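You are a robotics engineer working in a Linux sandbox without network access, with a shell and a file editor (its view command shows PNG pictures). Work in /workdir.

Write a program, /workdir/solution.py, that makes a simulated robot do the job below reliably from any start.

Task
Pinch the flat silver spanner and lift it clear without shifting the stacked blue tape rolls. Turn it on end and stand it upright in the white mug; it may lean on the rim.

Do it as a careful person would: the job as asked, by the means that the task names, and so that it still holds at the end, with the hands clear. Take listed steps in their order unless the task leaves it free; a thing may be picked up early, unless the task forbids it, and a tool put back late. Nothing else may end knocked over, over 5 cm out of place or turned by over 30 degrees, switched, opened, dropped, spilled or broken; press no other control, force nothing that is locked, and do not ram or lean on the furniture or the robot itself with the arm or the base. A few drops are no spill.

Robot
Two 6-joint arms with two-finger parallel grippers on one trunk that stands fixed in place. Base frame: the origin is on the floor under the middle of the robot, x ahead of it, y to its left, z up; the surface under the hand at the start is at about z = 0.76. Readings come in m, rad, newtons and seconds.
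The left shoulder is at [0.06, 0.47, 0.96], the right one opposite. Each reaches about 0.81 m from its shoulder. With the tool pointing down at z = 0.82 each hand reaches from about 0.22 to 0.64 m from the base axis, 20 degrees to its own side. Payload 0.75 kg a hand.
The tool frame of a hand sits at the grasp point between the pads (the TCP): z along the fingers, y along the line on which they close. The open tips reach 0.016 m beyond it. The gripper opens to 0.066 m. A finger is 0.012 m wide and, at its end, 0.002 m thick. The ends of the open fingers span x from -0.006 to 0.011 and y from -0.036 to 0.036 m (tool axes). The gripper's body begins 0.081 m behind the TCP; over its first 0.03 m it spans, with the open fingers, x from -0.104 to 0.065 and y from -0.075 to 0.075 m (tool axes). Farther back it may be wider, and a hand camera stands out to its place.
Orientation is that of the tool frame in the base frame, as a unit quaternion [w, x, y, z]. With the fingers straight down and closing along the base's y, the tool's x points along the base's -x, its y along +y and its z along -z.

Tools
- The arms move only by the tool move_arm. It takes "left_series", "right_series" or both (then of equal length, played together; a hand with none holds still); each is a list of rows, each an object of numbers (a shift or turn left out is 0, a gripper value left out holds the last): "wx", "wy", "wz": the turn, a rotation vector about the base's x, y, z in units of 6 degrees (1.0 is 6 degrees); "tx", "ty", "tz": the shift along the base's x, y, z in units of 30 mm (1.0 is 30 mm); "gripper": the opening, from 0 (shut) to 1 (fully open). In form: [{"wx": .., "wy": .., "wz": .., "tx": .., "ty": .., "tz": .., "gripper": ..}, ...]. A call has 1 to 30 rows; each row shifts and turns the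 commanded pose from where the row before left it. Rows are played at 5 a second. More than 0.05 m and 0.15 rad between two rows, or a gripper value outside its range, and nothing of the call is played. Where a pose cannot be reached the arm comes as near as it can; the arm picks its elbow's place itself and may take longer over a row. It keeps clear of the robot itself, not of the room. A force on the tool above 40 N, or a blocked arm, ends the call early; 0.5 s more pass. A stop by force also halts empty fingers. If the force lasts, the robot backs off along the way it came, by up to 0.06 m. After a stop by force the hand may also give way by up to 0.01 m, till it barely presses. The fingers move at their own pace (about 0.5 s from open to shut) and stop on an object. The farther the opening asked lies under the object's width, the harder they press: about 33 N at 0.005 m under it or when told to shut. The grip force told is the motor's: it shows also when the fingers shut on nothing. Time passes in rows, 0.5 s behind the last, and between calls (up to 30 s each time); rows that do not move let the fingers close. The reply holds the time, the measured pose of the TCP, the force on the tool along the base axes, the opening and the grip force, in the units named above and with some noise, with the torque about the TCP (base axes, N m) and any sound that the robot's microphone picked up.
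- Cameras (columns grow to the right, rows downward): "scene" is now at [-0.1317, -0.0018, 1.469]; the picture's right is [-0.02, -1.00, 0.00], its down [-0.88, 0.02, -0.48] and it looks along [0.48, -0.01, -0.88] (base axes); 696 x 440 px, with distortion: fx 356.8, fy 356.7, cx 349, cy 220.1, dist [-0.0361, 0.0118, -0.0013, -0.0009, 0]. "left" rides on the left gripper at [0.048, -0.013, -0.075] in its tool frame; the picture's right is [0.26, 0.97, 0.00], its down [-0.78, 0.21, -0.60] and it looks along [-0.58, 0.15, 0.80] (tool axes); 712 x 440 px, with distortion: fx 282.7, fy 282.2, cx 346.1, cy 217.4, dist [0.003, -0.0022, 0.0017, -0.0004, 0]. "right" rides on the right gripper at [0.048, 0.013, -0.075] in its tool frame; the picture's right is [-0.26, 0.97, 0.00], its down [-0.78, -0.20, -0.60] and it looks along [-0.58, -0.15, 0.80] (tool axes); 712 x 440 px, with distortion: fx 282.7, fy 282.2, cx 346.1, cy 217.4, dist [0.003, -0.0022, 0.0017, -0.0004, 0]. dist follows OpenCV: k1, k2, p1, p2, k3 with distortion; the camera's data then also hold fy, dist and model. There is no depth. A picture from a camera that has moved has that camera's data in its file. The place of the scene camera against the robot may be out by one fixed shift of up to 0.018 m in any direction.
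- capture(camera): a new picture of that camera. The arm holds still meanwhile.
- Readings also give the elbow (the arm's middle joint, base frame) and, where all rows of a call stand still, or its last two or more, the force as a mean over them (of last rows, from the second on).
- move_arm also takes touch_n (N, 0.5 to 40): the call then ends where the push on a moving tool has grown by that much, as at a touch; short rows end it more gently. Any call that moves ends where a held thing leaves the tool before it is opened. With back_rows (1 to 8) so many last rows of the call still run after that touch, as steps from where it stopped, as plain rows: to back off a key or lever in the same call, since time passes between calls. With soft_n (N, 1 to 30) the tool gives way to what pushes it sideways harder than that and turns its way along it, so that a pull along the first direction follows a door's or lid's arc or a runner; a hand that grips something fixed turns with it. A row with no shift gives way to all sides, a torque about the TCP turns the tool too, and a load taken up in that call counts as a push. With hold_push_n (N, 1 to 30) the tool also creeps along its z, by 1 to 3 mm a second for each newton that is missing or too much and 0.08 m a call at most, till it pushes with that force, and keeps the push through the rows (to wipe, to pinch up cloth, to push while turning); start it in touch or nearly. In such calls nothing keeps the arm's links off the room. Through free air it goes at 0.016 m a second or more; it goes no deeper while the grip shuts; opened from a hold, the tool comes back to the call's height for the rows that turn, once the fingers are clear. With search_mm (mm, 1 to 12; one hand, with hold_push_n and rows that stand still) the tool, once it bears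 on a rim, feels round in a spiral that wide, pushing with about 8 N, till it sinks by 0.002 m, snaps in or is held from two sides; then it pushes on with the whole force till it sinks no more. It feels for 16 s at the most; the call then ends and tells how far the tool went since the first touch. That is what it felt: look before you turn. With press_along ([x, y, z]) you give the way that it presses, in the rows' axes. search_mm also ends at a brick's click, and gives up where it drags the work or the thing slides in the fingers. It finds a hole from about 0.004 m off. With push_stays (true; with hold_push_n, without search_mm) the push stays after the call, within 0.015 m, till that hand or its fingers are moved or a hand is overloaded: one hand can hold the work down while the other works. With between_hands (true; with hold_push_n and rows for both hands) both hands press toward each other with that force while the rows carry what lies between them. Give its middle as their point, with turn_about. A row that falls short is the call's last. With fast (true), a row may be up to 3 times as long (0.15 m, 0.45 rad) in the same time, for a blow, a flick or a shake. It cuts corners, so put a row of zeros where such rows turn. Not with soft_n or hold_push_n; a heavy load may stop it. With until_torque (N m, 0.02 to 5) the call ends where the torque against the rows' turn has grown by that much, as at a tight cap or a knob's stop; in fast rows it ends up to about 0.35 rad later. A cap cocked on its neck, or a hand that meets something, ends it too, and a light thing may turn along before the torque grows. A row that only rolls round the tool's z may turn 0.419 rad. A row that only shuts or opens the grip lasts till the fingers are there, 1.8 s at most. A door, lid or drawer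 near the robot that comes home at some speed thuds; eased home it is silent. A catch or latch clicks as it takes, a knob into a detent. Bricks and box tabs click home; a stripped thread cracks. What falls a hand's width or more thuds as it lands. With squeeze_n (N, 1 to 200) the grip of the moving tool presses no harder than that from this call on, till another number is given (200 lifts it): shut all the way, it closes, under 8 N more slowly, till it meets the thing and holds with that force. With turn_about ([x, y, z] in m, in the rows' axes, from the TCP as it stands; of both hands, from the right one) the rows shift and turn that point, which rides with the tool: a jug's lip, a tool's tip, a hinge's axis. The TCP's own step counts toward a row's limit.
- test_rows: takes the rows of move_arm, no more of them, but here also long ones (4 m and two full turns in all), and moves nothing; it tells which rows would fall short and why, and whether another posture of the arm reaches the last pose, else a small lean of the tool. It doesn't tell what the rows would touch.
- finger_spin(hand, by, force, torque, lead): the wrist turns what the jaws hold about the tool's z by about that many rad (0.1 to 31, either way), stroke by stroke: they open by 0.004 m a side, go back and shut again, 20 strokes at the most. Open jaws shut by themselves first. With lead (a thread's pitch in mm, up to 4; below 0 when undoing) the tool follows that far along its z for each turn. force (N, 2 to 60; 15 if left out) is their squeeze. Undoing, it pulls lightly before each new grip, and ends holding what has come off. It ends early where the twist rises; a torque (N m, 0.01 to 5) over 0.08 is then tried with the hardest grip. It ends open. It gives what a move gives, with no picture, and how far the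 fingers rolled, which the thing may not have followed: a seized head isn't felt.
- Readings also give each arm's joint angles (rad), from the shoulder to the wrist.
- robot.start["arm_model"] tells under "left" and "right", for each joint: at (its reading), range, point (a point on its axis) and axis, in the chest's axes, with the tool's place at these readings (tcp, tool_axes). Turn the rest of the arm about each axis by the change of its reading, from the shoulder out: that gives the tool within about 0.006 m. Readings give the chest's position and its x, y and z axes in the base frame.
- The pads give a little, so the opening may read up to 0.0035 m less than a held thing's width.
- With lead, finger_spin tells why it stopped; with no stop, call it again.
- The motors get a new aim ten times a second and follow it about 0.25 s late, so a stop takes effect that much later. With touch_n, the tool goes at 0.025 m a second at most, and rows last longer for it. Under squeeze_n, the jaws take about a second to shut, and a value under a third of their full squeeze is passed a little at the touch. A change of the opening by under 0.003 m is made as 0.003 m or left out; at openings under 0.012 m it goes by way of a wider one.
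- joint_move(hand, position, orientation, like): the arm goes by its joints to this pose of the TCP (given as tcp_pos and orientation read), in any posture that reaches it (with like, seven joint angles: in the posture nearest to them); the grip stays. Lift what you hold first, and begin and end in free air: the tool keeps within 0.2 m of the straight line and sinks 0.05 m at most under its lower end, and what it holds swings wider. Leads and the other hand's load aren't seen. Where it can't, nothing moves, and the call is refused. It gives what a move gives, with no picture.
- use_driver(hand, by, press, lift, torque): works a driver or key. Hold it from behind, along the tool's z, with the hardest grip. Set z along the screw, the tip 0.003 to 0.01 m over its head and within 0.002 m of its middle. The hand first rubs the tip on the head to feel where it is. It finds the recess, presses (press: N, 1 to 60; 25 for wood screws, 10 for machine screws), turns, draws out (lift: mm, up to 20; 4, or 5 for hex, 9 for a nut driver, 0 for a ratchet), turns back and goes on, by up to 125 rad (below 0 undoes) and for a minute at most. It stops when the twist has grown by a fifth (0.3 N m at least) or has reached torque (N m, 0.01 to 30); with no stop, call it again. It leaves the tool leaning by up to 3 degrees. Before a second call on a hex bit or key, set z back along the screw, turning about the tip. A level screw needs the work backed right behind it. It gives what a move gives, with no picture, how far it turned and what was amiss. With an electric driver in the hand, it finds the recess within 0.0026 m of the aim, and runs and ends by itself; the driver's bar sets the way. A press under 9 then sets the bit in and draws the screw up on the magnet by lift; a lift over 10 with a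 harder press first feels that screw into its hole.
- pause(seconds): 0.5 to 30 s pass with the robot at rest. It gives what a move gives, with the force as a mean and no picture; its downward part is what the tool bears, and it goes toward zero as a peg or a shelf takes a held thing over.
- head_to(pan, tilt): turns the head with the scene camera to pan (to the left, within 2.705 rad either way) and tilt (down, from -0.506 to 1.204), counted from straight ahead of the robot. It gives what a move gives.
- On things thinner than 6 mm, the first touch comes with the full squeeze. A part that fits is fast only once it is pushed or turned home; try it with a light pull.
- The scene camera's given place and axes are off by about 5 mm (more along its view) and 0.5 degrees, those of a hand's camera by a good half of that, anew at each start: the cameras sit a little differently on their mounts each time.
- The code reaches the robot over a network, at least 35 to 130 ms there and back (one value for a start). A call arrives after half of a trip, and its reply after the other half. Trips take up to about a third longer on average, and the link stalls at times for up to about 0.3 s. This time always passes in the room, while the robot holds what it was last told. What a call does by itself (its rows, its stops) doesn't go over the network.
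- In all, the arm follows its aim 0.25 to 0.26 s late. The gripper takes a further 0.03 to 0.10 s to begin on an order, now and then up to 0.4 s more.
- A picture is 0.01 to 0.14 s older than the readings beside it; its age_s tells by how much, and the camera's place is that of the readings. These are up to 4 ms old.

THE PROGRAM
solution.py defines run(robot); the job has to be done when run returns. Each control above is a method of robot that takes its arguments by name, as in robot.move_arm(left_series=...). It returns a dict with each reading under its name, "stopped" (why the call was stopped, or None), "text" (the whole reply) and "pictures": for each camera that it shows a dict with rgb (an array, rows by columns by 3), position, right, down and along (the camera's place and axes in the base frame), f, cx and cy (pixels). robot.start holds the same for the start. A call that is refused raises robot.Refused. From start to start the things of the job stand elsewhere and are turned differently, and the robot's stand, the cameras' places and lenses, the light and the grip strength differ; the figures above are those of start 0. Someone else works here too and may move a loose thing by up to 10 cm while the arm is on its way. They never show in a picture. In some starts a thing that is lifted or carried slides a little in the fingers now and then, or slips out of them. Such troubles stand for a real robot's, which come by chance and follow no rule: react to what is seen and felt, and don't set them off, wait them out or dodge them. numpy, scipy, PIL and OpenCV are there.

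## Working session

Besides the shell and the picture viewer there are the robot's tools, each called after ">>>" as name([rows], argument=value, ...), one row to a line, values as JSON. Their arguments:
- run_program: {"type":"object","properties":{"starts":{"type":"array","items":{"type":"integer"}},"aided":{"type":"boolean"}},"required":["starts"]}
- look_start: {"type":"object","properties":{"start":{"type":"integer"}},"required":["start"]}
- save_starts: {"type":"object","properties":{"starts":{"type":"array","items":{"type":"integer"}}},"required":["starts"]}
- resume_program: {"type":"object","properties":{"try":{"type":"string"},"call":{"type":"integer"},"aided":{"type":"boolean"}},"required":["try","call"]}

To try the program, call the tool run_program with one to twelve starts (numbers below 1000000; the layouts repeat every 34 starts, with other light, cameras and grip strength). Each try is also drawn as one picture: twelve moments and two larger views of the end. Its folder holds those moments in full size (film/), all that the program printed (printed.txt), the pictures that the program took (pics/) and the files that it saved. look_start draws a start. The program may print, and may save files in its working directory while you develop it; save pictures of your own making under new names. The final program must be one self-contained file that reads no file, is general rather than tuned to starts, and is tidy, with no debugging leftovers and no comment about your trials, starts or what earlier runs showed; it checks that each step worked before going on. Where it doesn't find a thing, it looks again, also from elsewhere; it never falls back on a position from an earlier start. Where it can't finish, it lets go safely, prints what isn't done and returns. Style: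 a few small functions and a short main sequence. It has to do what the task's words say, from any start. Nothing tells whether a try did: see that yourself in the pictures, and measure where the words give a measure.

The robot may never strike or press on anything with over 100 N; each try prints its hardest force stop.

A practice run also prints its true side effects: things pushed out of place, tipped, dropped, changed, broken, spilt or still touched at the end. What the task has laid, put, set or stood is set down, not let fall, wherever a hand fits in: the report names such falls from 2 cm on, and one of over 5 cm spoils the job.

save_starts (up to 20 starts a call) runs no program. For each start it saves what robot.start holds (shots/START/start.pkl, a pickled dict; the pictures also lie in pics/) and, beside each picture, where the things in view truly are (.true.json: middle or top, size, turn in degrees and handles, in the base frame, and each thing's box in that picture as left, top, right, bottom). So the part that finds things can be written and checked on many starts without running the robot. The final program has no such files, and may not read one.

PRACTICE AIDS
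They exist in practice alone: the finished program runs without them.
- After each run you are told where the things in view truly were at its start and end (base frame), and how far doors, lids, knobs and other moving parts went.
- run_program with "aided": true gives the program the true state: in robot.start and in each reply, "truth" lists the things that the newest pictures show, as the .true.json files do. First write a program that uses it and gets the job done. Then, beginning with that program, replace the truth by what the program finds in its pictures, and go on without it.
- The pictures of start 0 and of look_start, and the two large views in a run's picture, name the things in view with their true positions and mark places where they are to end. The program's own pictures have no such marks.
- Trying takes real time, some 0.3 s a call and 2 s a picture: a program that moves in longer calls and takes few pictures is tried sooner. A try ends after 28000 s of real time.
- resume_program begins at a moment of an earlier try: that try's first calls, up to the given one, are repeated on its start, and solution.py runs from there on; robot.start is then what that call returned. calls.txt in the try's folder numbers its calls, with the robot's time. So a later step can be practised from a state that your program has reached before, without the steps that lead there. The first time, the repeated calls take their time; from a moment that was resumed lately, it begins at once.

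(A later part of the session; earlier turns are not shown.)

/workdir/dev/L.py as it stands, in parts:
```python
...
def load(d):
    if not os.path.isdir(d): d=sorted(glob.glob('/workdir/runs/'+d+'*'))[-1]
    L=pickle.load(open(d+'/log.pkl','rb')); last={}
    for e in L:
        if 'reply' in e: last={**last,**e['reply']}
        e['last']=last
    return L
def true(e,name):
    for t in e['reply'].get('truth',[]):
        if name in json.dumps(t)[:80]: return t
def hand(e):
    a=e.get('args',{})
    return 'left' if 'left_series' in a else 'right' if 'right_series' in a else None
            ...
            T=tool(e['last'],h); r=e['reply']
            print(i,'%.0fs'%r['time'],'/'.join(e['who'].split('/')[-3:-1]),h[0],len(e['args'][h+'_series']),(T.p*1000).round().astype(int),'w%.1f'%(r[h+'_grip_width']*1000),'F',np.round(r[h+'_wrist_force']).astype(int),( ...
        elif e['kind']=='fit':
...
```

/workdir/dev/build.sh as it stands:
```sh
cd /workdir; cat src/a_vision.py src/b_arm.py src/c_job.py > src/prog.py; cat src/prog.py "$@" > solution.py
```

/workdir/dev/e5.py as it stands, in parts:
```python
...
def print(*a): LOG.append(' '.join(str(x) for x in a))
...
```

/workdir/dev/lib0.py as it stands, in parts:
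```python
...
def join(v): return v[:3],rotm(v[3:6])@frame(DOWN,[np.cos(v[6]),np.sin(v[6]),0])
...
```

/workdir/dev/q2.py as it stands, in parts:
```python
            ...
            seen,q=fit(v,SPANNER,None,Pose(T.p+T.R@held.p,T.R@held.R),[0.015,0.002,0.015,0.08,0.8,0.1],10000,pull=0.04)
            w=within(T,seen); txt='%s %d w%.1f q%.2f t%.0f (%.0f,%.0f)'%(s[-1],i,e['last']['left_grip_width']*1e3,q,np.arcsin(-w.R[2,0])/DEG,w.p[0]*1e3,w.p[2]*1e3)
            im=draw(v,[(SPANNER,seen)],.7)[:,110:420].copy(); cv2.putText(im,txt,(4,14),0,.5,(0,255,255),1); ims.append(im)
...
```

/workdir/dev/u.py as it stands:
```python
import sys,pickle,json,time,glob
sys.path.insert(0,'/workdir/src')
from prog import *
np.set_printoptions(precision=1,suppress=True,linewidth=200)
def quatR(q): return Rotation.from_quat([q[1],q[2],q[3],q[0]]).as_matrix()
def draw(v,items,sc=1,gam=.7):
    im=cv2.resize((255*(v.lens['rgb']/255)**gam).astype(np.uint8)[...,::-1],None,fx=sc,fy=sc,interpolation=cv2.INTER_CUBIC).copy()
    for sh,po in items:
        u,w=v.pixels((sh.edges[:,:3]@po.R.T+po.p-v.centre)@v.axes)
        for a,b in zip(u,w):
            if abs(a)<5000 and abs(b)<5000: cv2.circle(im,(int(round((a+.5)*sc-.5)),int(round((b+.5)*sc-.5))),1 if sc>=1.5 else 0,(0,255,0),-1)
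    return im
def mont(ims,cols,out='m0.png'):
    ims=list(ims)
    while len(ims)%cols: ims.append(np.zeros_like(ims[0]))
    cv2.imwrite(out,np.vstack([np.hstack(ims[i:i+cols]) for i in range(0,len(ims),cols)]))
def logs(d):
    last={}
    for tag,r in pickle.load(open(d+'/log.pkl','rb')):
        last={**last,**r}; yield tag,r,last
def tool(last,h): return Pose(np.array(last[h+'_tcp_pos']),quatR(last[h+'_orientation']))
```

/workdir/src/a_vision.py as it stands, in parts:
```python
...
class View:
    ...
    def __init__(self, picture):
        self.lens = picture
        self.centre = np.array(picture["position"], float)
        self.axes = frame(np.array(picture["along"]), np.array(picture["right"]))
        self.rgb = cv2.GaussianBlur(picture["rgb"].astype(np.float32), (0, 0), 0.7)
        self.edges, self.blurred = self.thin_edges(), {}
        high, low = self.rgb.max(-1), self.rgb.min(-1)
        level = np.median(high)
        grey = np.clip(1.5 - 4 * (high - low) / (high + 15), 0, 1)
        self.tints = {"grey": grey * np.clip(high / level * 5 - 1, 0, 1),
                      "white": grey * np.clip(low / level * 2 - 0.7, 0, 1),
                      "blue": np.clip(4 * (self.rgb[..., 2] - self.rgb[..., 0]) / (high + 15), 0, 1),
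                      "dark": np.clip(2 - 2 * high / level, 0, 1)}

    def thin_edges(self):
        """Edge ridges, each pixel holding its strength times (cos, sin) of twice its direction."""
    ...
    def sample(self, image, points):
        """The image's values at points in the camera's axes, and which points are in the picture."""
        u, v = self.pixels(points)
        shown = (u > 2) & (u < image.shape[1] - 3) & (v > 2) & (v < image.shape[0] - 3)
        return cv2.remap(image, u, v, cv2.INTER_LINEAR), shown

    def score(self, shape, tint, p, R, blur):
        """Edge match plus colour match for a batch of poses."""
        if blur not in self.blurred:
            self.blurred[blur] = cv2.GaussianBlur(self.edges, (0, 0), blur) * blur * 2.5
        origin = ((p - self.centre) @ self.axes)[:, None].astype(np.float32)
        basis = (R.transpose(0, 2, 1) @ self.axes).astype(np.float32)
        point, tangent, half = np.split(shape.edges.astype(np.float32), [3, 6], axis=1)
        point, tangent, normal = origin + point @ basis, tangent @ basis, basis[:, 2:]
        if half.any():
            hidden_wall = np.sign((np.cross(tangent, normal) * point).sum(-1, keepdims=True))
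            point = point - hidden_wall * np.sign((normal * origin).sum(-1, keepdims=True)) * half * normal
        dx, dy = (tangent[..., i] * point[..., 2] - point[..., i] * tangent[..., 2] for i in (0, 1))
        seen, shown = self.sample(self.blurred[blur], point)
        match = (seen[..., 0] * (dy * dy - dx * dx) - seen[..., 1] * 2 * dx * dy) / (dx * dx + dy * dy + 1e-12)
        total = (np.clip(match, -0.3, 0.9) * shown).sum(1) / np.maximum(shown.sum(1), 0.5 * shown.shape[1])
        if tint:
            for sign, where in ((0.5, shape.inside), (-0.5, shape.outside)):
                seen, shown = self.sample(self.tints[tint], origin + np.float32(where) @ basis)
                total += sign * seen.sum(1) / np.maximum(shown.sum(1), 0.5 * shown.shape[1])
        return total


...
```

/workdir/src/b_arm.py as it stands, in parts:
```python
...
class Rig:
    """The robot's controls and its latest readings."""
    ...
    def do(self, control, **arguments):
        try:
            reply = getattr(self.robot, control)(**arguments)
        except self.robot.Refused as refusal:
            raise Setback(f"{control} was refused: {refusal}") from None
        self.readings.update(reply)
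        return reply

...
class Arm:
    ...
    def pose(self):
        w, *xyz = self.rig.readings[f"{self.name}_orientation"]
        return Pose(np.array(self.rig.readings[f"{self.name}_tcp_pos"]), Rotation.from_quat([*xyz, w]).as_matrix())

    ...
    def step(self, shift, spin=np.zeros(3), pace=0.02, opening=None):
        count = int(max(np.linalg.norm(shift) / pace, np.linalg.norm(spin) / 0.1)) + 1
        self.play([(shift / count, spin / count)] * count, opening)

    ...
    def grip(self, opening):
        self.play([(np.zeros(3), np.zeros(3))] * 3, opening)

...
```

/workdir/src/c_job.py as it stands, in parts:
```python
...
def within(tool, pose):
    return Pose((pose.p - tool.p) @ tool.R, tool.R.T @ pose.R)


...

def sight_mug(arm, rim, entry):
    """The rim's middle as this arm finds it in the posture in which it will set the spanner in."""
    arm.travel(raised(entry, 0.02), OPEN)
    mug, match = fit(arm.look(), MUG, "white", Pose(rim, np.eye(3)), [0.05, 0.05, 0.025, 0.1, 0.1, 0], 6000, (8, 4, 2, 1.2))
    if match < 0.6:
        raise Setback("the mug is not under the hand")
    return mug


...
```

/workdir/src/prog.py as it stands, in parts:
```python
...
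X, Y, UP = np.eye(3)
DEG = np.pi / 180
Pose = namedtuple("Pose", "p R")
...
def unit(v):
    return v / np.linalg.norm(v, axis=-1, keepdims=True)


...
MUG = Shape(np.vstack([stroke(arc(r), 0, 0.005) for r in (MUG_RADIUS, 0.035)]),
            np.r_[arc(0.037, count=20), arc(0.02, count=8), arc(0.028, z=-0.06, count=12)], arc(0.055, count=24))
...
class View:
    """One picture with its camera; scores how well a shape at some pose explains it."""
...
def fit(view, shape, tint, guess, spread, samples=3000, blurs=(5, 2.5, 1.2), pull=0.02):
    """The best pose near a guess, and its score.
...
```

>>> run_program(starts=[9,10,13,20,21,12], aided=true)

```text
start 9: the program ran to its end; ended at 86 s after 69 calls; force stops 0; side effects: none; picture: runs/017_start9/film.png
truly, at the start (base frame, m): 14 mm spanner middle [0.38, 0.12, 0.812], turned -90.0 degrees; mug top [0.4, -0.1, 0.767], turned -90.0 degrees; masking tape middle [0.38, 0.12, 0.797], turned -90.0 degrees; mug middle [0.4, -0.118, 0.807], turned -90.0 degrees; masking tape middle [0.38, 0.12, 0.772], turned -90.0 degrees; test box switch middle [0.509, 0.1, 0.812], turned to -12.0 degrees (shut -12.0, open 12.0); black test button middle [0.54, 0.122, 0.812], slid to -0.0 (shut 0.0, open 0.002); front test outlet middle [0.517, 0.033, 0.801], slid to -0.0 (shut 0.0, open 0.0); cross screwdriver middle [0.5, 0.32, 0.775], turned -96.0 degrees; rear test outlet middle [0.571, 0.033, 0.801], slid to -0.0 (shut 0.0, open 0.0); steel washer middle [0.58, 0.22, 0.761], turned -33.0 degrees; steel nut middle [0.6, 0.29, 0.764], turned -59.0 degrees; steel nut middle [0.625, 0.25, 0.764], turned -33.0 degrees; power strip cord middle [0.568, -0.18, 0.772]; twist tie middle [0.578, -0.187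, 0.776]; steel washer middle [0.635, 0.32, 0.761], turned -81.0 degrees
truly, at the end (base frame, m): 14 mm spanner middle [0.42, -0.093, 0.844], turned 3.0 degrees; mug top [0.396, -0.095, 0.767], turned -81.0 degrees; cross screwdriver middle [0.5, 0.32, 0.775], turned -96.0 degrees; masking tape middle [0.38, 0.121, 0.797], turned -90.0 degrees; number 4 strip outlet middle [0.56, -0.368, 0.789], slid to -0.0 (shut 0.0, open 0.0); number 5 strip outlet middle [0.571, -0.439, 0.789], slid to -0.0 (shut 0.0, open 0.0); masking tape middle [0.38, 0.12, 0.772], turned -90.0 degrees; mug middle [0.399, -0.113, 0.807], turned -81.0 degrees; power strip switch middle [0.585, -0.332, 0.8], turned to -12.0 degrees (shut -12.0, open 12.0); number 6 strip outlet middle [0.581, -0.509, 0.789], slid to -0.0 (shut 0.0, open 0.0); marker pen middle [0.58, 0.45, 0.769], turned -10.0 degrees; power strip middle [0.599, -0.431, 0.779], turned -82.0 degrees
truly, parts that move: test box switch turns from -12 (shut) to 12 (open) degrees: -12 at the start, -12 to -12 on the way, -12 at the end; black test button slides from 0 (shut) to 2 (open) mm: -0 at the start, -0 to -0 on the way, -0 at the end; front test outlet slides from 0 (shut) to 0 (open) mm: -0 at the start, -0 to -0 on the way, -0 at the end; rear test outlet slides from 0 (shut) to 0 (open) mm: -0 at the start, -0 to -0 on the way, -0 at the end; power strip switch turns from -12 (shut) to 12 (open) degrees: -12 at the start, -12 to -12 on the way, -12 at the end; number 4 strip outlet slides from 0 (shut) to 0 (open) mm: -0 at the start, -0 to -0 on the way, -0 at the end; number 1 strip outlet slides from 0 (shut) to 0 (open) mm: -0 at the start, -0 to -0 on the way, -0 at the end; number 5 strip outlet slides from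 0 (shut) to 0 (open) mm: -0 at the start, -0 to -0 on the way, -0 at the end

start 10: the program ran to its end; ended at 65 s after 59 calls; force stops 0; side effects: none; picture: runs/017_start10/film.png
truly, at the start (base frame, m): 14 mm spanner middle [0.38, 0.02, 0.812], turned -90.0 degrees; mug top [0.4, -0.2, 0.767], turned -90.0 degrees; mug middle [0.4, -0.218, 0.807], turned -90.0 degrees; masking tape middle [0.38, 0.02, 0.797], turned -90.0 degrees; masking tape middle [0.38, 0.02, 0.772], turned -90.0 degrees; test box switch middle [0.509, 0.0, 0.812], turned to -12.0 degrees (shut -12.0, open 12.0); black test button middle [0.54, 0.022, 0.812], slid to -0.0 (shut 0.0, open 0.002); power strip cord middle [0.568, -0.28, 0.772]; twist tie middle [0.578, -0.287, 0.776]; red reset button middle [0.54, -0.017, 0.812], slid to -0.0 (shut 0.0, open 0.002); power strip switch middle [0.585, -0.432, 0.8], turned to -12.0 degrees (shut -12.0, open 12.0); front test outlet middle [0.517, -0.067, 0.801], slid to -0.0 (shut 0.0, open 0.0); number 4 strip outlet middle [0.56, -0.468, 0.789], slid to -0.0 (shut 0.0, open 0.0); cross screwdriver middle [0.5, 0.22, 0.775], turned -96.0 degrees; power strip plug middle [0.615, -0.39, 0.776], turned 104.0 degrees; rear test outlet middle [0.571, -0.067, 0.801], slid to -0.0 (shut 0.0, open 0.0)
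truly, at the end (base frame, m): 14 mm spanner middle [0.418, -0.191, 0.847], turned 35.0 degrees; mug top [0.4, -0.2, 0.767], turned -89.0 degrees; mug middle [0.4, -0.217, 0.807], turned -89.0 degrees; number 4 strip outlet middle [0.56, -0.468, 0.789], slid to -0.0 (shut 0.0, open 0.0); cross screwdriver middle [0.5, 0.22, 0.775], turned -96.0 degrees; power strip switch middle [0.585, -0.432, 0.8], turned to -12.0 degrees (shut -12.0, open 12.0); number 5 strip outlet middle [0.571, -0.539, 0.789], slid to -0.0 (shut 0.0, open 0.0); marker pen middle [0.58, 0.35, 0.769], turned -10.0 degrees; power strip cord middle [0.568, -0.28, 0.772]; twist tie middle [0.578, -0.287, 0.776]
truly, parts that move: test box switch turns from -12 (shut) to 12 (open) degrees: -12 at the start, -12 to -12 on the way, -12 at the end; black test button slides from 0 (shut) to 2 (open) mm: -0 at the start, -0 to -0 on the way, -0 at the end; red reset button slides from 0 (shut) to 2 (open) mm: -0 at the start, -0 to -0 on the way, -0 at the end; power strip switch turns from -12 (shut) to 12 (open) degrees: -12 at the start, -12 to -12 on the way, -12 at the end; front test outlet slides from 0 (shut) to 0 (open) mm: -0 at the start, -0 to -0 on the way, -0 at the end; number 4 strip outlet slides from 0 (shut) to 0 (open) mm: -0 at the start, -0 to -0 on the way, -0 at the end; rear test outlet slides from 0 (shut) to 0 (open) mm: -0 at the start, -0 to -0 on the way, -0 at the end; number 1 strip outlet slides from 0 (shut) to 0 (open) mm: -0 at the start, -0 to -0 on the way, -0 at the end

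start 13: the program ran to its end; ended at 85 s after 66 calls; force stops 0; side effects: none; picture: runs/017_start13/film.png
truly, at the start (base frame, m): 14 mm spanner middle [0.48, 0.12, 0.812], turned -90.0 degrees; mug middle [0.5, -0.118, 0.807], turned -90.0 degrees; masking tape middle [0.48, 0.12, 0.797], turned -90.0 degrees; masking tape middle [0.48, 0.12, 0.772], turned -90.0 degrees; test box switch middle [0.609, 0.1, 0.812], turned to -12.0 degrees (shut -12.0, open 12.0); black test button middle [0.64, 0.122, 0.812], slid to -0.0 (shut 0.0, open 0.002); front test outlet middle [0.617, 0.033, 0.801], slid to -0.0 (shut 0.0, open 0.0); red reset button middle [0.64, 0.083, 0.812], slid to -0.0 (shut 0.0, open 0.002); power strip cord middle [0.668, -0.18, 0.772]; cross screwdriver middle [0.6, 0.32, 0.775], turned -96.0 degrees; twist tie middle [0.678, -0.187, 0.776]; rear test outlet middle [0.671, 0.033, 0.801], slid to -0.0 (shut 0.0, open 0.0); steel washer middle [0.68, 0.22, 0.761], turned -33.0 degrees; power strip switch middle [0.685, -0.332, 0.8], turned to -12.0 degrees (shut -12.0, open 12.0); number 4 strip outlet middle [0.66, -0.368, 0.789], slid to -0.0 (shut 0.0, open 0.0); steel nut middle [0.7, 0.29, 0.764], turned -59.0 degrees
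truly, at the end (base frame, m): 14 mm spanner middle [0.513, -0.116, 0.844], turned -60.0 degrees; mug top [0.497, -0.097, 0.767], turned -94.0 degrees; masking tape middle [0.48, 0.12, 0.797], turned -90.0 degrees
truly, parts that move: test box switch turns from -12 (shut) to 12 (open) degrees: -12 at the start, -12 to -12 on the way, -12 at the end; black test button slides from 0 (shut) to 2 (open) mm: -0 at the start, -0 to -0 on the way, -0 at the end; front test outlet slides from 0 (shut) to 0 (open) mm: -0 at the start, -0 to -0 on the way, -0 at the end; red reset button slides from 0 (shut) to 2 (open) mm: -0 at the start, -0 to -0 on the way, -0 at the end; rear test outlet slides from 0 (shut) to 0 (open) mm: -0 at the start, -0 to -0 on the way, -0 at the end; power strip switch turns from -12 (shut) to 12 (open) degrees: -12 at the start, -12 to -12 on the way, -12 at the end; number 4 strip outlet slides from 0 (shut) to 0 (open) mm: -0 at the start, -0 to -0 on the way, -0 at the end; number 1 strip outlet slides from 0 (shut) to 0 (open) mm: -0 at the start, -0 to -0 on the way, -0 at the end

start 20: the program ran to its end; ended at 69 s after 66 calls; force stops 0; side effects: none; picture: runs/017_start20/film.png
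truly, at the start (base frame, m): 14 mm spanner middle [0.48, 0.02, 0.812], turned -90.0 degrees; mug middle [0.5, -0.218, 0.807], turned -90.0 degrees; masking tape middle [0.48, 0.02, 0.797], turned -90.0 degrees; masking tape middle [0.48, 0.02, 0.772], turned -90.0 degrees; front test outlet middle [0.617, -0.067, 0.801], slid to -0.0 (shut 0.0, open 0.0); test box switch middle [0.609, 0.0, 0.812], turned to -12.0 degrees (shut -12.0, open 12.0); power strip cord middle [0.668, -0.28, 0.772]; red reset button middle [0.64, -0.017, 0.812], slid to -0.0 (shut 0.0, open 0.002); twist tie middle [0.678, -0.287, 0.776]; rear test outlet middle [0.671, -0.067, 0.801], slid to -0.0 (shut 0.0, open 0.0); black test button middle [0.64, 0.022, 0.812], slid to -0.0 (shut 0.0, open 0.002); power strip switch middle [0.684, -0.432, 0.8], turned to -12.0 degrees (shut -12.0, open 12.0)
truly, at the end (base frame, m): 14 mm spanner middle [0.512, -0.19, 0.844], turned 34.0 degrees; mug middle [0.49, -0.219, 0.807], turned -89.0 degrees
truly, parts that move: front test outlet slides from 0 (shut) to 0 (open) mm: -0 at the start, -0 to -0 on the way, -0 at the end; test box switch turns from -12 (shut) to 12 (open) degrees: -12 at the start, -12 to -12 on the way, -12 at the end; red reset button slides from 0 (shut) to 2 (open) mm: -0 at the start, -0 to -0 on the way, -0 at the end; rear test outlet slides from 0 (shut) to 0 (open) mm: -0 at the start, -0 to -0 on the way, -0 at the end; black test button slides from 0 (shut) to 2 (open) mm: -0 at the start, -0 to -0 on the way, -0 at the end; power strip switch turns from -12 (shut) to 12 (open) degrees: -12 at the start, -12 to -12 on the way, -12 at the end; number 4 strip outlet slides from 0 (shut) to 0 (open) mm: -0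 at the start, -0 to -0 on the way, -0 at the end; number 1 strip outlet slides from 0 (shut) to 0 (open) mm: -0 at the start, -0 to -0 on the way, -0 at the end

start 21: the program ran to its end; ended at 64 s after 60 calls; force stops 0; side effects: none; picture: runs/017_start21/film.png
truly, at the start (base frame, m): 14 mm spanner middle [0.43, 0.07, 0.812], turned -90.0 degrees; mug top [0.45, -0.15, 0.767], turned -90.0 degrees; masking tape middle [0.43, 0.07, 0.797], turned -90.0 degrees; mug middle [0.45, -0.168, 0.807], turned -90.0 degrees; masking tape middle [0.43, 0.07, 0.772], turned -90.0 degrees; test box switch middle [0.559, 0.05, 0.812], turned to -12.0 degrees (shut -12.0, open 12.0); black test button middle [0.59, 0.072, 0.812], slid to -0.0 (shut 0.0, open 0.002); red reset button middle [0.59, 0.033, 0.812], slid to -0.0 (shut 0.0, open 0.002); front test outlet middle [0.567, -0.017, 0.801], slid to -0.0 (shut 0.0, open 0.0); power strip cord middle [0.618, -0.23, 0.772]; twist tie middle [0.628, -0.237, 0.776]; rear test outlet middle [0.621, -0.017, 0.801], slid to -0.0 (shut 0.0, open 0.0); cross screwdriver middle [0.55, 0.27, 0.775], turned -96.0 degrees; power strip switch middle [0.635, -0.382, 0.8], turned to -12.0 degrees (shut -12.0, open 12.0); steel washer middle [0.63, 0.17, 0.761], turned -33.0 degrees; number 4 strip outlet middle [0.61, -0.418, 0.789], slid to -0.0 (shut 0.0, open 0.0)
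truly, at the end (base frame, m): 14 mm spanner middle [0.462, -0.138, 0.844], turned 40.0 degrees; mug top [0.443, -0.154, 0.767], turned -82.0 degrees; mug middle [0.445, -0.171, 0.807], turned -82.0 degrees; cross screwdriver middle [0.55, 0.27, 0.775], turned -96.0 degrees; number 4 strip outlet middle [0.61, -0.418, 0.789], slid to -0.0 (shut 0.0, open 0.0)
truly, parts that move: test box switch turns from -12 (shut) to 12 (open) degrees: -12 at the start, -12 to -12 on the way, -12 at the end; black test button slides from 0 (shut) to 2 (open) mm: -0 at the start, -0 to -0 on the way, -0 at the end; red reset button slides from 0 (shut) to 2 (open) mm: -0 at the start, -0 to -0 on the way, -0 at the end; front test outlet slides from 0 (shut) to 0 (open) mm: -0 at the start, -0 to -0 on the way, -0 at the end; rear test outlet slides from 0 (shut) to 0 (open) mm: -0 at the start, -0 to -0 on the way, -0 at the end; power strip switch turns from -12 (shut) to 12 (open) degrees: -12 at the start, -12 to -12 on the way, -12 at the end; number 4 strip outlet slides from 0 (shut) to 0 (open) mm: -0 at the start, -0 to -0 on the way, -0 at the end; number 1 strip outlet slides from 0 (shut) to 0 (open) mm: -0 at the start, -0 to -0 on the way, -0 at the end

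start 12: the program ran to its end; ended at 80 s after 61 calls; force stops 0; side effects: none; picture: runs/017_start12/film.png
truly, at the start (base frame, m): 14 mm spanner middle [0.38, 0.07, 0.812], turned -90.0 degrees; mug top [0.4, -0.15, 0.767], turned -90.0 degrees; masking tape middle [0.38, 0.07, 0.797], turned -90.0 degrees; masking tape middle [0.38, 0.07, 0.772], turned -90.0 degrees; test box switch middle [0.509, 0.05, 0.812], turned to -12.0 degrees (shut -12.0, open 12.0); mug middle [0.4, -0.168, 0.807], turned -90.0 degrees; black test button middle [0.54, 0.072, 0.812], slid to -0.0 (shut 0.0, open 0.002); red reset button middle [0.54, 0.033, 0.812], slid to -0.0 (shut 0.0, open 0.002); front test outlet middle [0.517, -0.017, 0.801], slid to -0.0 (shut 0.0, open 0.0); rear test outlet middle [0.571, -0.017, 0.801], slid to -0.0 (shut 0.0, open 0.0); cross screwdriver middle [0.5, 0.27, 0.775], turned -96.0 degrees; steel washer middle [0.58, 0.17, 0.761], turned -33.0 degrees; power strip cord middle [0.568, -0.23, 0.772]; twist tie middle [0.578, -0.237, 0.776]; steel nut middle [0.6, 0.24, 0.764], turned -59.0 degrees; steel nut middle [0.625, 0.2, 0.764], turned -33.0 degrees
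truly, at the end (base frame, m): 14 mm spanner middle [0.423, -0.156, 0.844], turned -13.0 degrees; mug top [0.4, -0.15, 0.767], turned -90.0 degrees; mug middle [0.4, -0.168, 0.807], turned -90.0 degrees; cross screwdriver middle [0.5, 0.27, 0.775], turned -96.0 degrees; number 4 strip outlet middle [0.56, -0.418, 0.789], slid to -0.0 (shut 0.0, open 0.0); power strip switch middle [0.584, -0.382, 0.8], turned to -12.0 degrees (shut -12.0, open 12.0); number 5 strip outlet middle [0.571, -0.489, 0.789], slid to -0.0 (shut 0.0, open 0.0); marker pen middle [0.58, 0.4, 0.769], turned -10.0 degrees; masking tape middle [0.38, 0.071, 0.797], turned -90.0 degrees; power strip middle [0.599, -0.482, 0.779], turned -82.0 degrees
truly, parts that move: test box switch turns from -12 (shut) to 12 (open) degrees: -12 at the start, -12 to -12 on the way, -12 at the end; black test button slides from 0 (shut) to 2 (open) mm: -0 at the start, -0 to -0 on the way, -0 at the end; red reset button slides from 0 (shut) to 2 (open) mm: -0 at the start, -0 to -0 on the way, -0 at the end; front test outlet slides from 0 (shut) to 0 (open) mm: -0 at the start, -0 to -0 on the way, -0 at the end; rear test outlet slides from 0 (shut) to 0 (open) mm: -0 at the start, -0 to -0 on the way, -0 at the end; power strip switch turns from -12 (shut) to 12 (open) degrees: -12 at the start, -12 to -12 on the way, -12 at the end; number 4 strip outlet slides from 0 (shut) to 0 (open) mm: -0 at the start, -0 to -0 on the way, -0 at the end; number 5 strip outlet slides from 0 (shut) to 0 (open) mm: -0 at the start, -0 to -0 on the way, -0 at the end
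```

```bash
cd /workdir/dev && cat > q3.py <<'EOF'
"""insertion: truth vs estimate, in (ahead, left, up) mm from the rim's middle"""
from L import *
for s in sys.argv[1:]:
    L=load(s); h=[hand(e) for e in L if hand(e) and 'pinch' in e['who']][0]
    mugs=[e for e in L if e['kind']=='fit' and e['shape']=='MUG' and 'sight_mug' in e['who']]; rim=mugs[-1]['pose'][0]
    m0=[t for t in L[0]['reply']['truth'] if t['name']=='mug']; sp0=true(L[0],'spanner')
    trim=np.array(sp0['centre'])+[.02,-.22,.043]; print(s,h,'rim err',(rim-trim)*1e3,'q%.2f'%mugs[-1]['q'],'mug normal',(mugs[-1]['pose'][1][:2,2]/DEG))
    for i,e in enumerate(L):
        if e['who']=='truth' and 'stand' in L[i-1]['who']:
            T=tool(e['last'],h); a=unit(T.R[:,2]*[1,1,0]); B=np.c_[a,np.cross(UP,a),UP]; t=true(e,'spanner'); out=' %d w%.1f'%(i,e['last'][h+'_grip_width']*1e3)
            if T.p[2]<.9 and T.R[2,2]<-.85: continue
            if t:
                y,el=np.radians([t['yaw'],t['tilt']]); ax=np.array([np.cos(y)*np.cos(el),np.sin(y)*np.cos(el),np.sin(el)])
                out+=' true foot %s lean %s'%(((np.array(t['centre'])-.092*ax-trim)@B*1e3).round(),((ax@B)[:2]/DEG).round())
            for f in L[i+1:i+4]:
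                if f['kind']!='fit': break
                P=Pose(*f['pose'])
                if f['shape']=='SPANNER': out+=' est %s %s q%.2f t%.0f'%(((P.p-.092*P.R[:,0]-rim)@B*1e3).round(),((P.R[:,0]@B)[:2]/DEG).round(),f['q'],-np.arcsin(within(T,P).R[2,0])/DEG)
                if f['shape']=='MUG': out+=' sliver %s q%.2f'%(((P.p-rim)@B*1e3).round(),f['q'])
            m=[t for t in e['reply']['truth'] if t['name']=='mug' and 'centre' in t]
            if m: out+=' mug %s'%((np.array(m[0]['centre'])-trim+[0,.018,0])@B*1e3)[:2].round()
            print(out.replace('. ',' ').replace('.]',']').replace('  ',' '))
EOF
OMP_NUM_THREADS=1 python3 q3.py 017_start9 017_start10 017_start13 017_start20 017_start21 017_start12
```

```text
017_start9 left rim err [ 2.5 11.8  3.2] q1.13 mug normal [1.2 0.8]
 58 w11.7 true foot [ 4 8 37] lean [9 4] est [ 2 3 31] [ 9 -0] q0.47 t12 sliver [-1 0 0] q0.41 mug [-0 0]
 66 w11.7 true foot [ 4 5 19] lean [11 4] est [ 1 1 13] [11 -0] q0.46 t12 sliver [-0 -1 -1] q0.45 mug [-0 0]
 72 w11.7 true foot [ 14  4 -22] lean [11 4] est [ 11 -0 -25] [11 0] q0.51 t12 mug [-0 0]
 77 w11.7 true foot [ 14  3 -77] lean [11 4] est [ 12 -0 -83] [11 -0] q0.56 t12 mug [-0 0]
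 87 w65.6 true foot [-33 -11 -85] lean [30 16] mug [-3 4]
017_start10 right rim err [-2.  12.8  7. ] q1.03 mug normal [-0.3 -2.9]
 51 w10.7 true foot [-0 3 42] lean [14 6] est [-3 1 37] [13 0] q0.38 t6 sliver [-1 2 -1] q0.37 mug [0 0]
 57 w10.7 true foot [ 2 -0 19] lean [12 6] est [-1 -1 14] [11 0] q0.40 t6 sliver [-1 -0 -2] q0.39 mug [0 0]
 63 w10.7 true foot [ 15  2 -22] lean [11 5] est [ 12  0 -31] [11 -0] q0.39 t6 mug [0 0]
 67 w10.7 true foot [ 16  2 -75] lean [11 5] est [ 14  2 -85] [10 -1] q0.46 t6 mug [0 0]
 77 w65.9 true foot [ 15  4 -100] lean [3 1] mug [0 1]
017_start13 left rim err [  6.7 -10.4   3.9] q1.03 mug normal [-0.2  1.8]
 59 w11.0 true foot [17 -1 51] lean [10 -5] est [14 -4 45] [4 2] q0.32 t12 sliver [-13 -6 -1] q0.55 mug [-0 0]
 66 w11.0 true foot [ 3 4 23] lean [16 -6] est [-12  4 18] [16 -2] q0.29 t7 sliver [-13 -3  1] q0.52 mug [-0 0]
 71 w11.0 true foot [ 16  2 -24] lean [17 -5] est [ 3  0 -33] [17 -0] q0.33 t6 mug [-0 0]
 76 w11.0 true foot [ 15 -0 -82] lean [17 -5] est [ 1 -1 -89] [17 0] q0.41 t6 mug [ 5 -1]
 84 w65.9 true foot [-30 16 -85] lean [ 31 -13] mug [-5 -0]
017_start20 right rim err [-9.1  3.6  3.6] q0.94 mug normal [ 0.4 -0.9]
 59 w11.6 true foot [-3 3 41] lean [11 6] est [-5 0 37] [15 1] q0.46 t27 sliver [-1 2 -3] q0.41 mug [0 0]
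 68 w11.6 true foot [ 3 5 22] lean [8 4] est [ 1 1 20] [11 -0] q0.49 t27 sliver [-1 -1 -1] q0.49 mug [0 0]
 74 w11.6 true foot [ 15  4 -25] lean [8 5] est [ 13 -1 -32] [11 0] q0.44 t27 mug [0 0]
 78 w11.6 true foot [ 14  6 -82] lean [8 5] est [ 11 -1 -88] [11 0] q0.51 t27 mug [0 0]
 87 w65.6 true foot [-33 -21 -85] lean [28 19] mug [-10 -1]
017_start21 right rim err [-4.6 -0.1  5.6] q1.09 mug normal [-1.1  1. ]
 48 w11.7 true foot [308  9 -27] lean [-57  3] est [303 -6 -24] [-57  7] q0.44 t36 mug [-0 0]
 54 w11.7 true foot [-2 -0 49] lean [9 5] est [ 0 -3 44] [10 1] q0.41 t36 sliver [ 1 -1 -1] q0.40 mug [-0 -0]
 60 w11.7 true foot [-5 4 19] lean [10 4] est [-2 0 10] [11 0] q0.39 t36 sliver [ 2 -4 -0] q0.33 mug [-0 -0]
 65 w11.7 true foot [ 9  4 -19] lean [10 5] est [ 11 -1 -28] [11 1] q0.39 t35 mug [-0 -0]
 69 w11.7 true foot [ 7  7 -75] lean [10 4] est [ 9  1 -81] [12 -0] q0.45 t35 mug [-0 -0]
 79 w65.8 true foot [-32 -20 -85] lean [28 19] mug [-5 -2]
017_start12 left rim err [5.1 7.5 8.3] q1.12 mug normal [-1.4 -0. ]
 57 w10.9 true foot [-2 3 47] lean [12 3] est [-0 1 41] [10 -1] q0.40 t8 sliver [ 2 -0 -2] q0.47 mug [ 0 -0]
 63 w10.9 true foot [-1 4 21] lean [12 3] est [-0 1 12] [12 0] q0.41 t7 sliver [ 2 -1 -2] q0.46 mug [ 0 -0]
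 68 w10.9 true foot [ 6  3 -20] lean [13 3] est [ 8  0 -24] [11 0] q0.42 t8 mug [ 0 -0]
 72 w10.9 true foot [ 9  4 -76] lean [12 3] est [ 11 -0 -80] [10 0] q0.52 t8 mug [ 0 -0]
 79 w66.0 true foot [-29 -9 -85] lean [33 9] mug [ 0 -0]
```

```bash
cd /workdir && grep -n "" runs/017_start12/calls.txt | sed -n '46,61p' | cut -c1-110; cd dev; OMP_NUM_THREADS=1 python3 L.py 017_start12 70 80 | cut -c1-100
```

```text
46:46 61.6 s capture
47:47 61.7 s capture
48:48 63.7 s move_arm
49:49 63.8 s capture
50:50 64.0 s capture
51:51 65.0 s move_arm
52:52 66.4 s move_arm
53:53 68.0 s move_arm
54:54 69.3 s move_arm
55:55 69.4 s capture
56:56 69.5 s capture
57:57 70.8 s move_arm
58:58 77.5 s move_arm
59:59 78.8 s move_arm
60:60 79.8 s move_arm
61:61 79.9 s capture
70 64s move/step l 6 [ 437 -159  877] w10.9 F [-11  25   7] 
73   fit SPANNER q0.52 [ 430 -155  873] tool [-6.1  0.5 -6.5] axis [ 99  -1 -14]
74 65s feel_down/step l 1 [ 438 -160  878] w10.9 F [-5  8  3] 
75 66s stand_in_mug/grip l 3 [ 438 -159  878] w28.1 F [-7 15  6] 
76 68s stand_in_mug/step l 5 [ 381 -128  910] w28.1 F [  8 -23  -8] 
77 69s stand_in_mug/step l 3 [ 381 -127  942] w66.0 F [ 0  3 -8] 
80   fit FINGERS q0.99 [ 383 -127  937] tool [-4.7 -0.3  3.4] axis 
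```

```bash
cd /workdir/dev && python3 - <<'EOF'
from L import *
for s in ('9','10','13','20','21','12'):
    L=load('017_start'+s); out=[]
    idx=[i for i,e in enumerate(L) if e['kind']=='move_arm']
    k=[n for n,i in enumerate(idx) if 'feel' in L[i]['who']]
    for n in range(k[0]-3,k[-1]+2):
        e=L[idx[n]]; h=hand(e); out.append('%s%.0f>%.1f/%.0f'%('*' if n in k else '',sum(r['tz'] for r in e['args'][h+'_series'])*30,e['reply'][h+'_tcp_pos'][2]*1e3,e['reply'][h+'_wrist_force'][2]))
    print(s,' '.join(out))
EOF
cd ..; cat > dev/e8.py <<'EOF'

def _run(robot):
    st=dict(robot.start)
    if 'arm_model' not in st: robot.start['arm_model']=_pk.load(open('/workdir/shots/12/start.pkl','rb'))['arm_model']
    rig=Rig(robot); arm=rig.arms[0]
    def tr(tag):
        T=robot.capture(camera='scene')['truth']; t=[t for t in T if 'spanner' in t['name']][0]
        print(tag,round(arm.pose.p[2]*1e3,1),rig.readings['left_wrist_force'],t['centre'],t['yaw'],t['tilt'],t['foot_top_z'])
    a=unit(arm.pose.R[:,2]*[1,1,0])
    arm.step(.006*a)
    for k in range(6): arm.step(-.003*UP); tr(k)
    arm.grip(.016); tr('open16'); rig.do('pause',seconds=2); tr('wait'); arm.grip(.03); tr('open30'); rig.do('pause',seconds=2); tr('wait')
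    arm.step(-.07*arm.pose.R[:,2]+.03*UP); tr('back'); rig.do('pause',seconds=5); tr('wait')
EOF
sh dev/build.sh dev/hook.py dev/e8.py
```

```text
9 2>929.8/3 -56>881.6/4 -7>874.4/3 *-3>870.8/4 *-3>867.0/4 *-3>864.4/4 *-3>864.1/7 0>863.0/5
10 -42>928.7/4 3>930.6/4 -55>877.4/7 *-3>874.1/6 *-3>869.8/7 *-3>868.3/10 *-3>868.3/12 0>867.3/8
13 -45>926.0/5 -54>877.6/4 -6>867.3/8 *-3>865.9/6 *-3>865.4/11 0>864.7/3
20 -48>929.2/5 -5>925.0/5 -57>867.9/4 *-3>865.1/5 *-3>862.5/6 *-3>862.1/6 0>861.1/6
21 -20>967.0/3 -38>929.1/5 -56>873.3/4 *-3>869.9/5 *-3>867.1/5 *-3>866.0/6 *-3>865.8/8 0>865.0/9
12 -28>973.3/0 -40>932.1/3 -55>877.0/7 *-3>878.4/3 0>878.0/6
```

>>> resume_program(try="017_start12", call=51, aided=true)

```text
start 12: the program ran to its end; ended at 89 s after 25 calls; force stops 0; side effects: none; picture: runs/018_start12/film.png
truly, at the start (base frame, m): 14 mm spanner middle [0.38, 0.07, 0.812], turned -90.0 degrees; mug top [0.4, -0.15, 0.767], turned -90.0 degrees; masking tape middle [0.38, 0.07, 0.797], turned -90.0 degrees; masking tape middle [0.38, 0.07, 0.772], turned -90.0 degrees; test box switch middle [0.509, 0.05, 0.812], turned to -12.0 degrees (shut -12.0, open 12.0); mug middle [0.4, -0.168, 0.807], turned -90.0 degrees; black test button middle [0.54, 0.072, 0.812], slid to -0.0 (shut 0.0, open 0.002); red reset button middle [0.54, 0.033, 0.812], slid to -0.0 (shut 0.0, open 0.002); front test outlet middle [0.517, -0.017, 0.801], slid to -0.0 (shut 0.0, open 0.0); rear test outlet middle [0.571, -0.017, 0.801], slid to -0.0 (shut 0.0, open 0.0); cross screwdriver middle [0.5, 0.27, 0.775], turned -96.0 degrees; steel washer middle [0.58, 0.17, 0.761], turned -33.0 degrees; power strip cord middle [0.568, -0.23, 0.772];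 twist tie middle [0.578, -0.237, 0.776]; steel nut middle [0.6, 0.24, 0.764], turned -59.0 degrees; steel nut middle [0.625, 0.2, 0.764], turned -33.0 degrees
truly, at the end (base frame, m): 14 mm spanner middle [0.423, -0.152, 0.844], turned -11.0 degrees; mug top [0.4, -0.145, 0.767], turned -83.0 degrees; mug middle [0.402, -0.163, 0.807], turned -83.0 degrees; front test outlet middle [0.517, -0.017, 0.801], slid to -0.0 (shut 0.0, open 0.0); masking tape middle [0.38, 0.071, 0.797], turned -90.0 degrees; masking tape middle [0.38, 0.07, 0.772], turned -90.0 degrees; test box switch middle [0.509, 0.05, 0.812], turned to -12.0 degrees (shut -12.0, open 12.0); rear test outlet middle [0.571, -0.017, 0.801], slid to -0.0 (shut 0.0, open 0.0); red reset button middle [0.54, 0.033, 0.812], slid to -0.0 (shut 0.0, open 0.002); power strip cord middle [0.568, -0.23, 0.772]; black test button middle [0.54, 0.072, 0.812], slid to -0.0 (shut 0.0, open 0.002); power strip switch middle [0.584, -0.382, 0.8], turned to -12.0 degrees (shut -12.0, open 12.0); power strip plug middle [0.614, -0.34, 0.776], turned 104.0 degrees; number 4 strip outlet middle [0.56, -0.418, 0.789], slid to -0.0 (shut 0.0, open 0.0); number 1 strip outlet middle [0.618, -0.41, 0.789], slid to -0.0 (shut 0.0, open 0.0); steel washer middle [0.58, 0.17, 0.761], turned -33.0 degrees
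truly, parts that move: test box switch turns from -12 (shut) to 12 (open) degrees: -12 at the start, -12 to -12 on the way, -12 at the end; black test button slides from 0 (shut) to 2 (open) mm: -0 at the start, -0 to -0 on the way, -0 at the end; red reset button slides from 0 (shut) to 2 (open) mm: -0 at the start, -0 to -0 on the way, -0 at the end; front test outlet slides from 0 (shut) to 0 (open) mm: -0 at the start, -0 to -0 on the way, -0 at the end; rear test outlet slides from 0 (shut) to 0 (open) mm: -0 at the start, -0 to -0 on the way, -0 at the end; power strip switch turns from -12 (shut) to 12 (open) degrees: -12 at the start, -12 to -12 on the way, -12 at the end; number 4 strip outlet slides from 0 (shut) to 0 (open) mm: -0 at the start, -0 to -0 on the way, -0 at the end; number 5 strip outlet slides from 0 (shut) to 0 (open) mm: -0 at the start, -0 to -0 on the way, -0 at the end
0 873.6 [-11.6, 25.0, 7.0] [0.434, -0.159, 0.866] -14.0 77 [0.774, 0.958]
1 869.7 [-11.5, 24.1, 8.3] [0.434, -0.158, 0.862] -14.0 77 [0.77, 0.954]
2 868.0 [-9.7, 21.0, 7.4] [0.434, -0.158, 0.86] -14.0 77 [0.768, 0.952]
3 868.1 [-11.9, 26.0, 9.7] [0.434, -0.159, 0.86] -15.0 78 [0.768, 0.952]
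4 868.0 [-11.5, 26.2, 10.1] [0.435, -0.16, 0.86] -14.0 78 [0.768, 0.952]
5 867.7 [-12.6, 25.6, 11.2] [0.435, -0.16, 0.86] -14.0 78 [0.768, 0.952]
open16 867.8 [-1.1, 1.9, 1.1] [0.435, -0.162, 0.858] -17.0 76 [0.767, 0.949]
wait 868.0 [-0.8, 2.3, -0.5] [0.435, -0.162, 0.858] -17.0 76 [0.767, 0.949]
open30 868.1 [-0.9, 2.4, 1.4] [0.435, -0.162, 0.858] -17.0 76 [0.767, 0.949]
wait 868.2 [-0.2, 2.0, 0.6] [0.435, -0.162, 0.858] -17.0 76 [0.767, 0.949]
back 889.1 [8.0, -23.0, -7.7] [0.423, -0.152, 0.844] -11.0 54 [0.766, 0.922]
wait 889.5 [6.0, -17.4, -7.1] [0.423, -0.152, 0.844] -11.0 54 [0.766, 0.922]
```

```bash
cd /workdir/dev && cat > q4.py <<'EOF'
from L import *
ims=[]
for s in ('9','10','13','20','21','12'):
    L=load('017_start'+s); e=[e for e in L if e['kind']=='fit' and e['shape']=='MUG' and 'stand' in e['who']][0]
    v=View(e['pic']); v.centre=e['centre']; P=Pose(*e['pose']); out=[]
    for a in range(0,360,45):
        g=Pose(P.p+.06*np.array([np.cos(a*DEG),np.sin(a*DEG),0]),P.R)
        r,q=fit(v,MUG,'white',g,[.03,.03,.003,0,0,0],3000,(4,2,1.2)); out.append('%.2f(%.0f)'%(q,np.linalg.norm(r.p-P.p)*1e3))
    r,q=fit(v,MUG,'white',P,[.12,.12,.003,0,0,0],8000,(4,2,1.2),0)
    print(s,'%.2f'%e['q'],' '.join(out),'wide %.2f(%.0f)'%(q,np.linalg.norm(r.p-P.p)*1e3))
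    ims.append(draw(v,[(MUG,P)],.6))
mont(ims,3,'/workdir/m0.png')
EOF
OMP_NUM_THREADS=1 python3 q4.py
```

```text
9 0.41 0.26(72) 0.26(70) 0.36(80) 0.29(66) 0.26(33) 0.28(29) 0.21(73) 0.17(74) wide 0.45(103)
10 0.37 0.25(72) 0.15(71) 0.12(71) 0.24(33) 0.28(40) 0.32(76) 0.36(83) 0.25(71) wide 0.40(95)
13 0.55 0.14(93) 0.32(83) 0.22(44) 0.34(23) 0.22(30) 0.41(18) 0.22(30) 0.23(21) wide 0.56(3)
20 0.41 0.26(90) 0.11(31) 0.18(30) 0.22(29) 0.18(42) 0.21(71) 0.21(72) 0.25(80) wide 0.43(3)
21 0.40 0.27(84) 0.13(73) 0.13(73) 0.22(38) 0.15(43) 0.16(68) 0.26(66) 0.21(73) wide 0.40(1)
12 0.47 0.22(72) 0.22(73) 0.44(85) 0.25(36) 0.37(37) 0.31(30) 0.22(67) 0.06(73) wide 0.48(2)
```

View /workdir/m0.png

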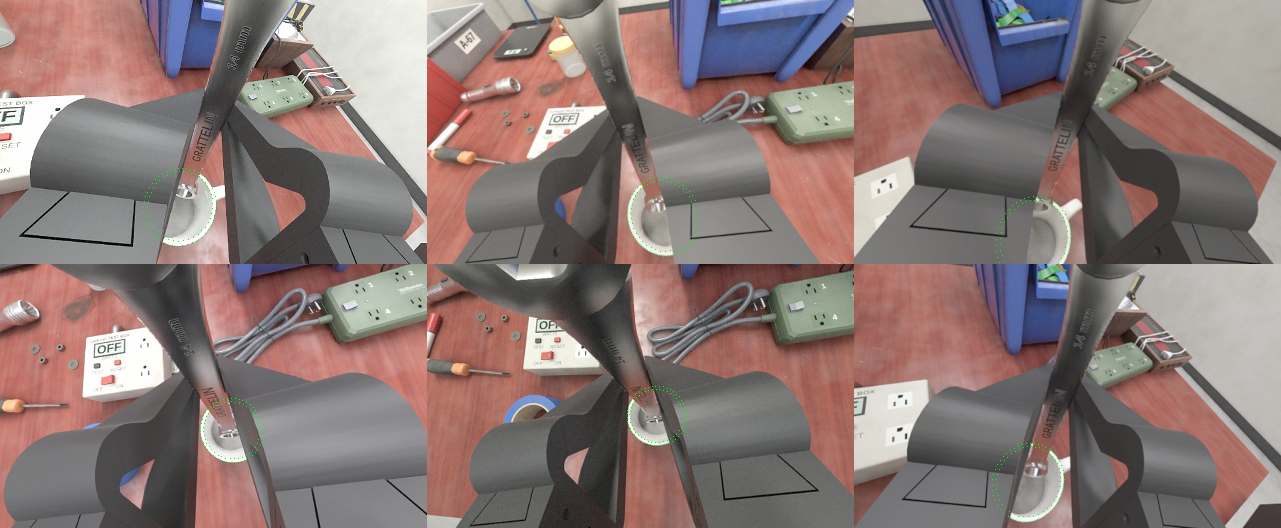

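```bash
cd /workdir && python3 - <<'EOF'
s=open('src/a_vision.py').read()
s=s.replace("""        self.edges, self.blurred = self.thin_edges(), {}
""","""        self.edges, self.blurred = self.thin_edges(), {}
        self.window = []  # normals of planes through the lens; only what lies before all of them counts
""")
s=s.replace("""        return cv2.remap(image, u, v, cv2.INTER_LINEAR), shown
""","""        for normal in self.window:
            shown &= points @ normal > 0
        return cv2.remap(image, u, v, cv2.INTER_LINEAR), shown
""")
s=s.replace("total += sign * seen.sum(1) / np.maximum","total += sign * (seen * shown).sum(1) / np.maximum")
s=s.replace("""    def score(self, shape""","""    def keep_to_gap(self, tool, width):
        \"\"\"From now on heed only what shows between the lower edges of the nearly shut fingers.\"\"\"
        for s in (-1, 1):
            corner = tool.p + tool.R @ [-0.0015, s * width / 2, 0.0165] - self.centre
            self.window.append(s * np.cross(corner, tool.R @ [-0.3, s * 0.11, -1]) @ self.axes)

    def score(self, shape""")
open('src/a_vision.py','w').write(s)
EOF
sh dev/build.sh dev/hook.py; cd dev; cat > q4.py <<'EOF'
from L import *
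ims=[]
for s in ('9','10','13','20','21','12'):
    L=load('017_start'+s); e=[e for e in L if e['kind']=='fit' and e['shape']=='MUG' and 'stand' in e['who']][0]; h=[hand(e) for e in L if hand(e) and 'pinch' in e['who']][0]
    v=View(e['pic']); v.centre=e['centre']; P=Pose(*e['pose']); out=[]; v.keep_to_gap(tool(e['last'],h),e['last'][h+'_grip_width'])
    for a in range(0,360,45):
        g=Pose(P.p+.06*np.array([np.cos(a*DEG),np.sin(a*DEG),0]),P.R)
        r,q=fit(v,MUG,'white',g,[.03,.03,.003,0,0,0],3000,(4,2,1.2)); out.append('%.2f(%.0f)'%(q,np.linalg.norm(r.p-P.p)*1e3))
    r,q=fit(v,MUG,'white',P,[.12,.12,.003,0,0,0],8000,(4,2,1.2),0)
    print(s,' '.join(out),'wide %.2f(%.0f)'%(q,np.linalg.norm(r.p-P.p)*1e3))
    im=draw(v,[(MUG,r)],.6); yy,xx=np.indices(im.shape[:2])/.6; c=v.lens; d=np.dstack([(xx-c['cx'])/c['f'],(yy-c['cy'])/c['f'],xx*0+1]); m=(d@v.window[0]>0)&(d@v.window[1]>0)
    im[~m]=im[~m]*.5+np.array([60,0,0]); ims.append(im)
mont(ims,3,'/workdir/m0.png')
EOF
OMP_NUM_THREADS=1 python3 q4.py
```

```text
9 0.19(40) 0.21(18) 0.12(33) 0.38(19) 0.43(33) 0.46(34) 0.20(74) 0.23(95) wide 0.87(2)
10 0.15(82) 0.26(74) 0.19(70) 0.36(32) 0.34(37) 0.31(18) 0.13(35) 0.18(20) wide 0.80(3)
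13 0.18(30) 0.27(18) 0.06(40) 0.31(24) 0.32(35) 0.52(20) 0.39(34) 0.38(22) wide 0.79(0)
20 0.26(90) 0.30(76) 0.30(30) 0.37(18) 0.26(36) 0.24(18) 0.06(45) 0.12(18) wide 0.76(3)
21 0.12(84) 0.27(19) 0.32(37) 0.33(35) 0.32(38) 0.35(18) 0.00(64) 0.09(74) wide 0.88(3)
12 0.17(90) 0.20(18) 0.01(50) 0.35(21) 0.47(33) 0.50(30) 0.35(44) 0.19(73) wide 0.92(1)
```

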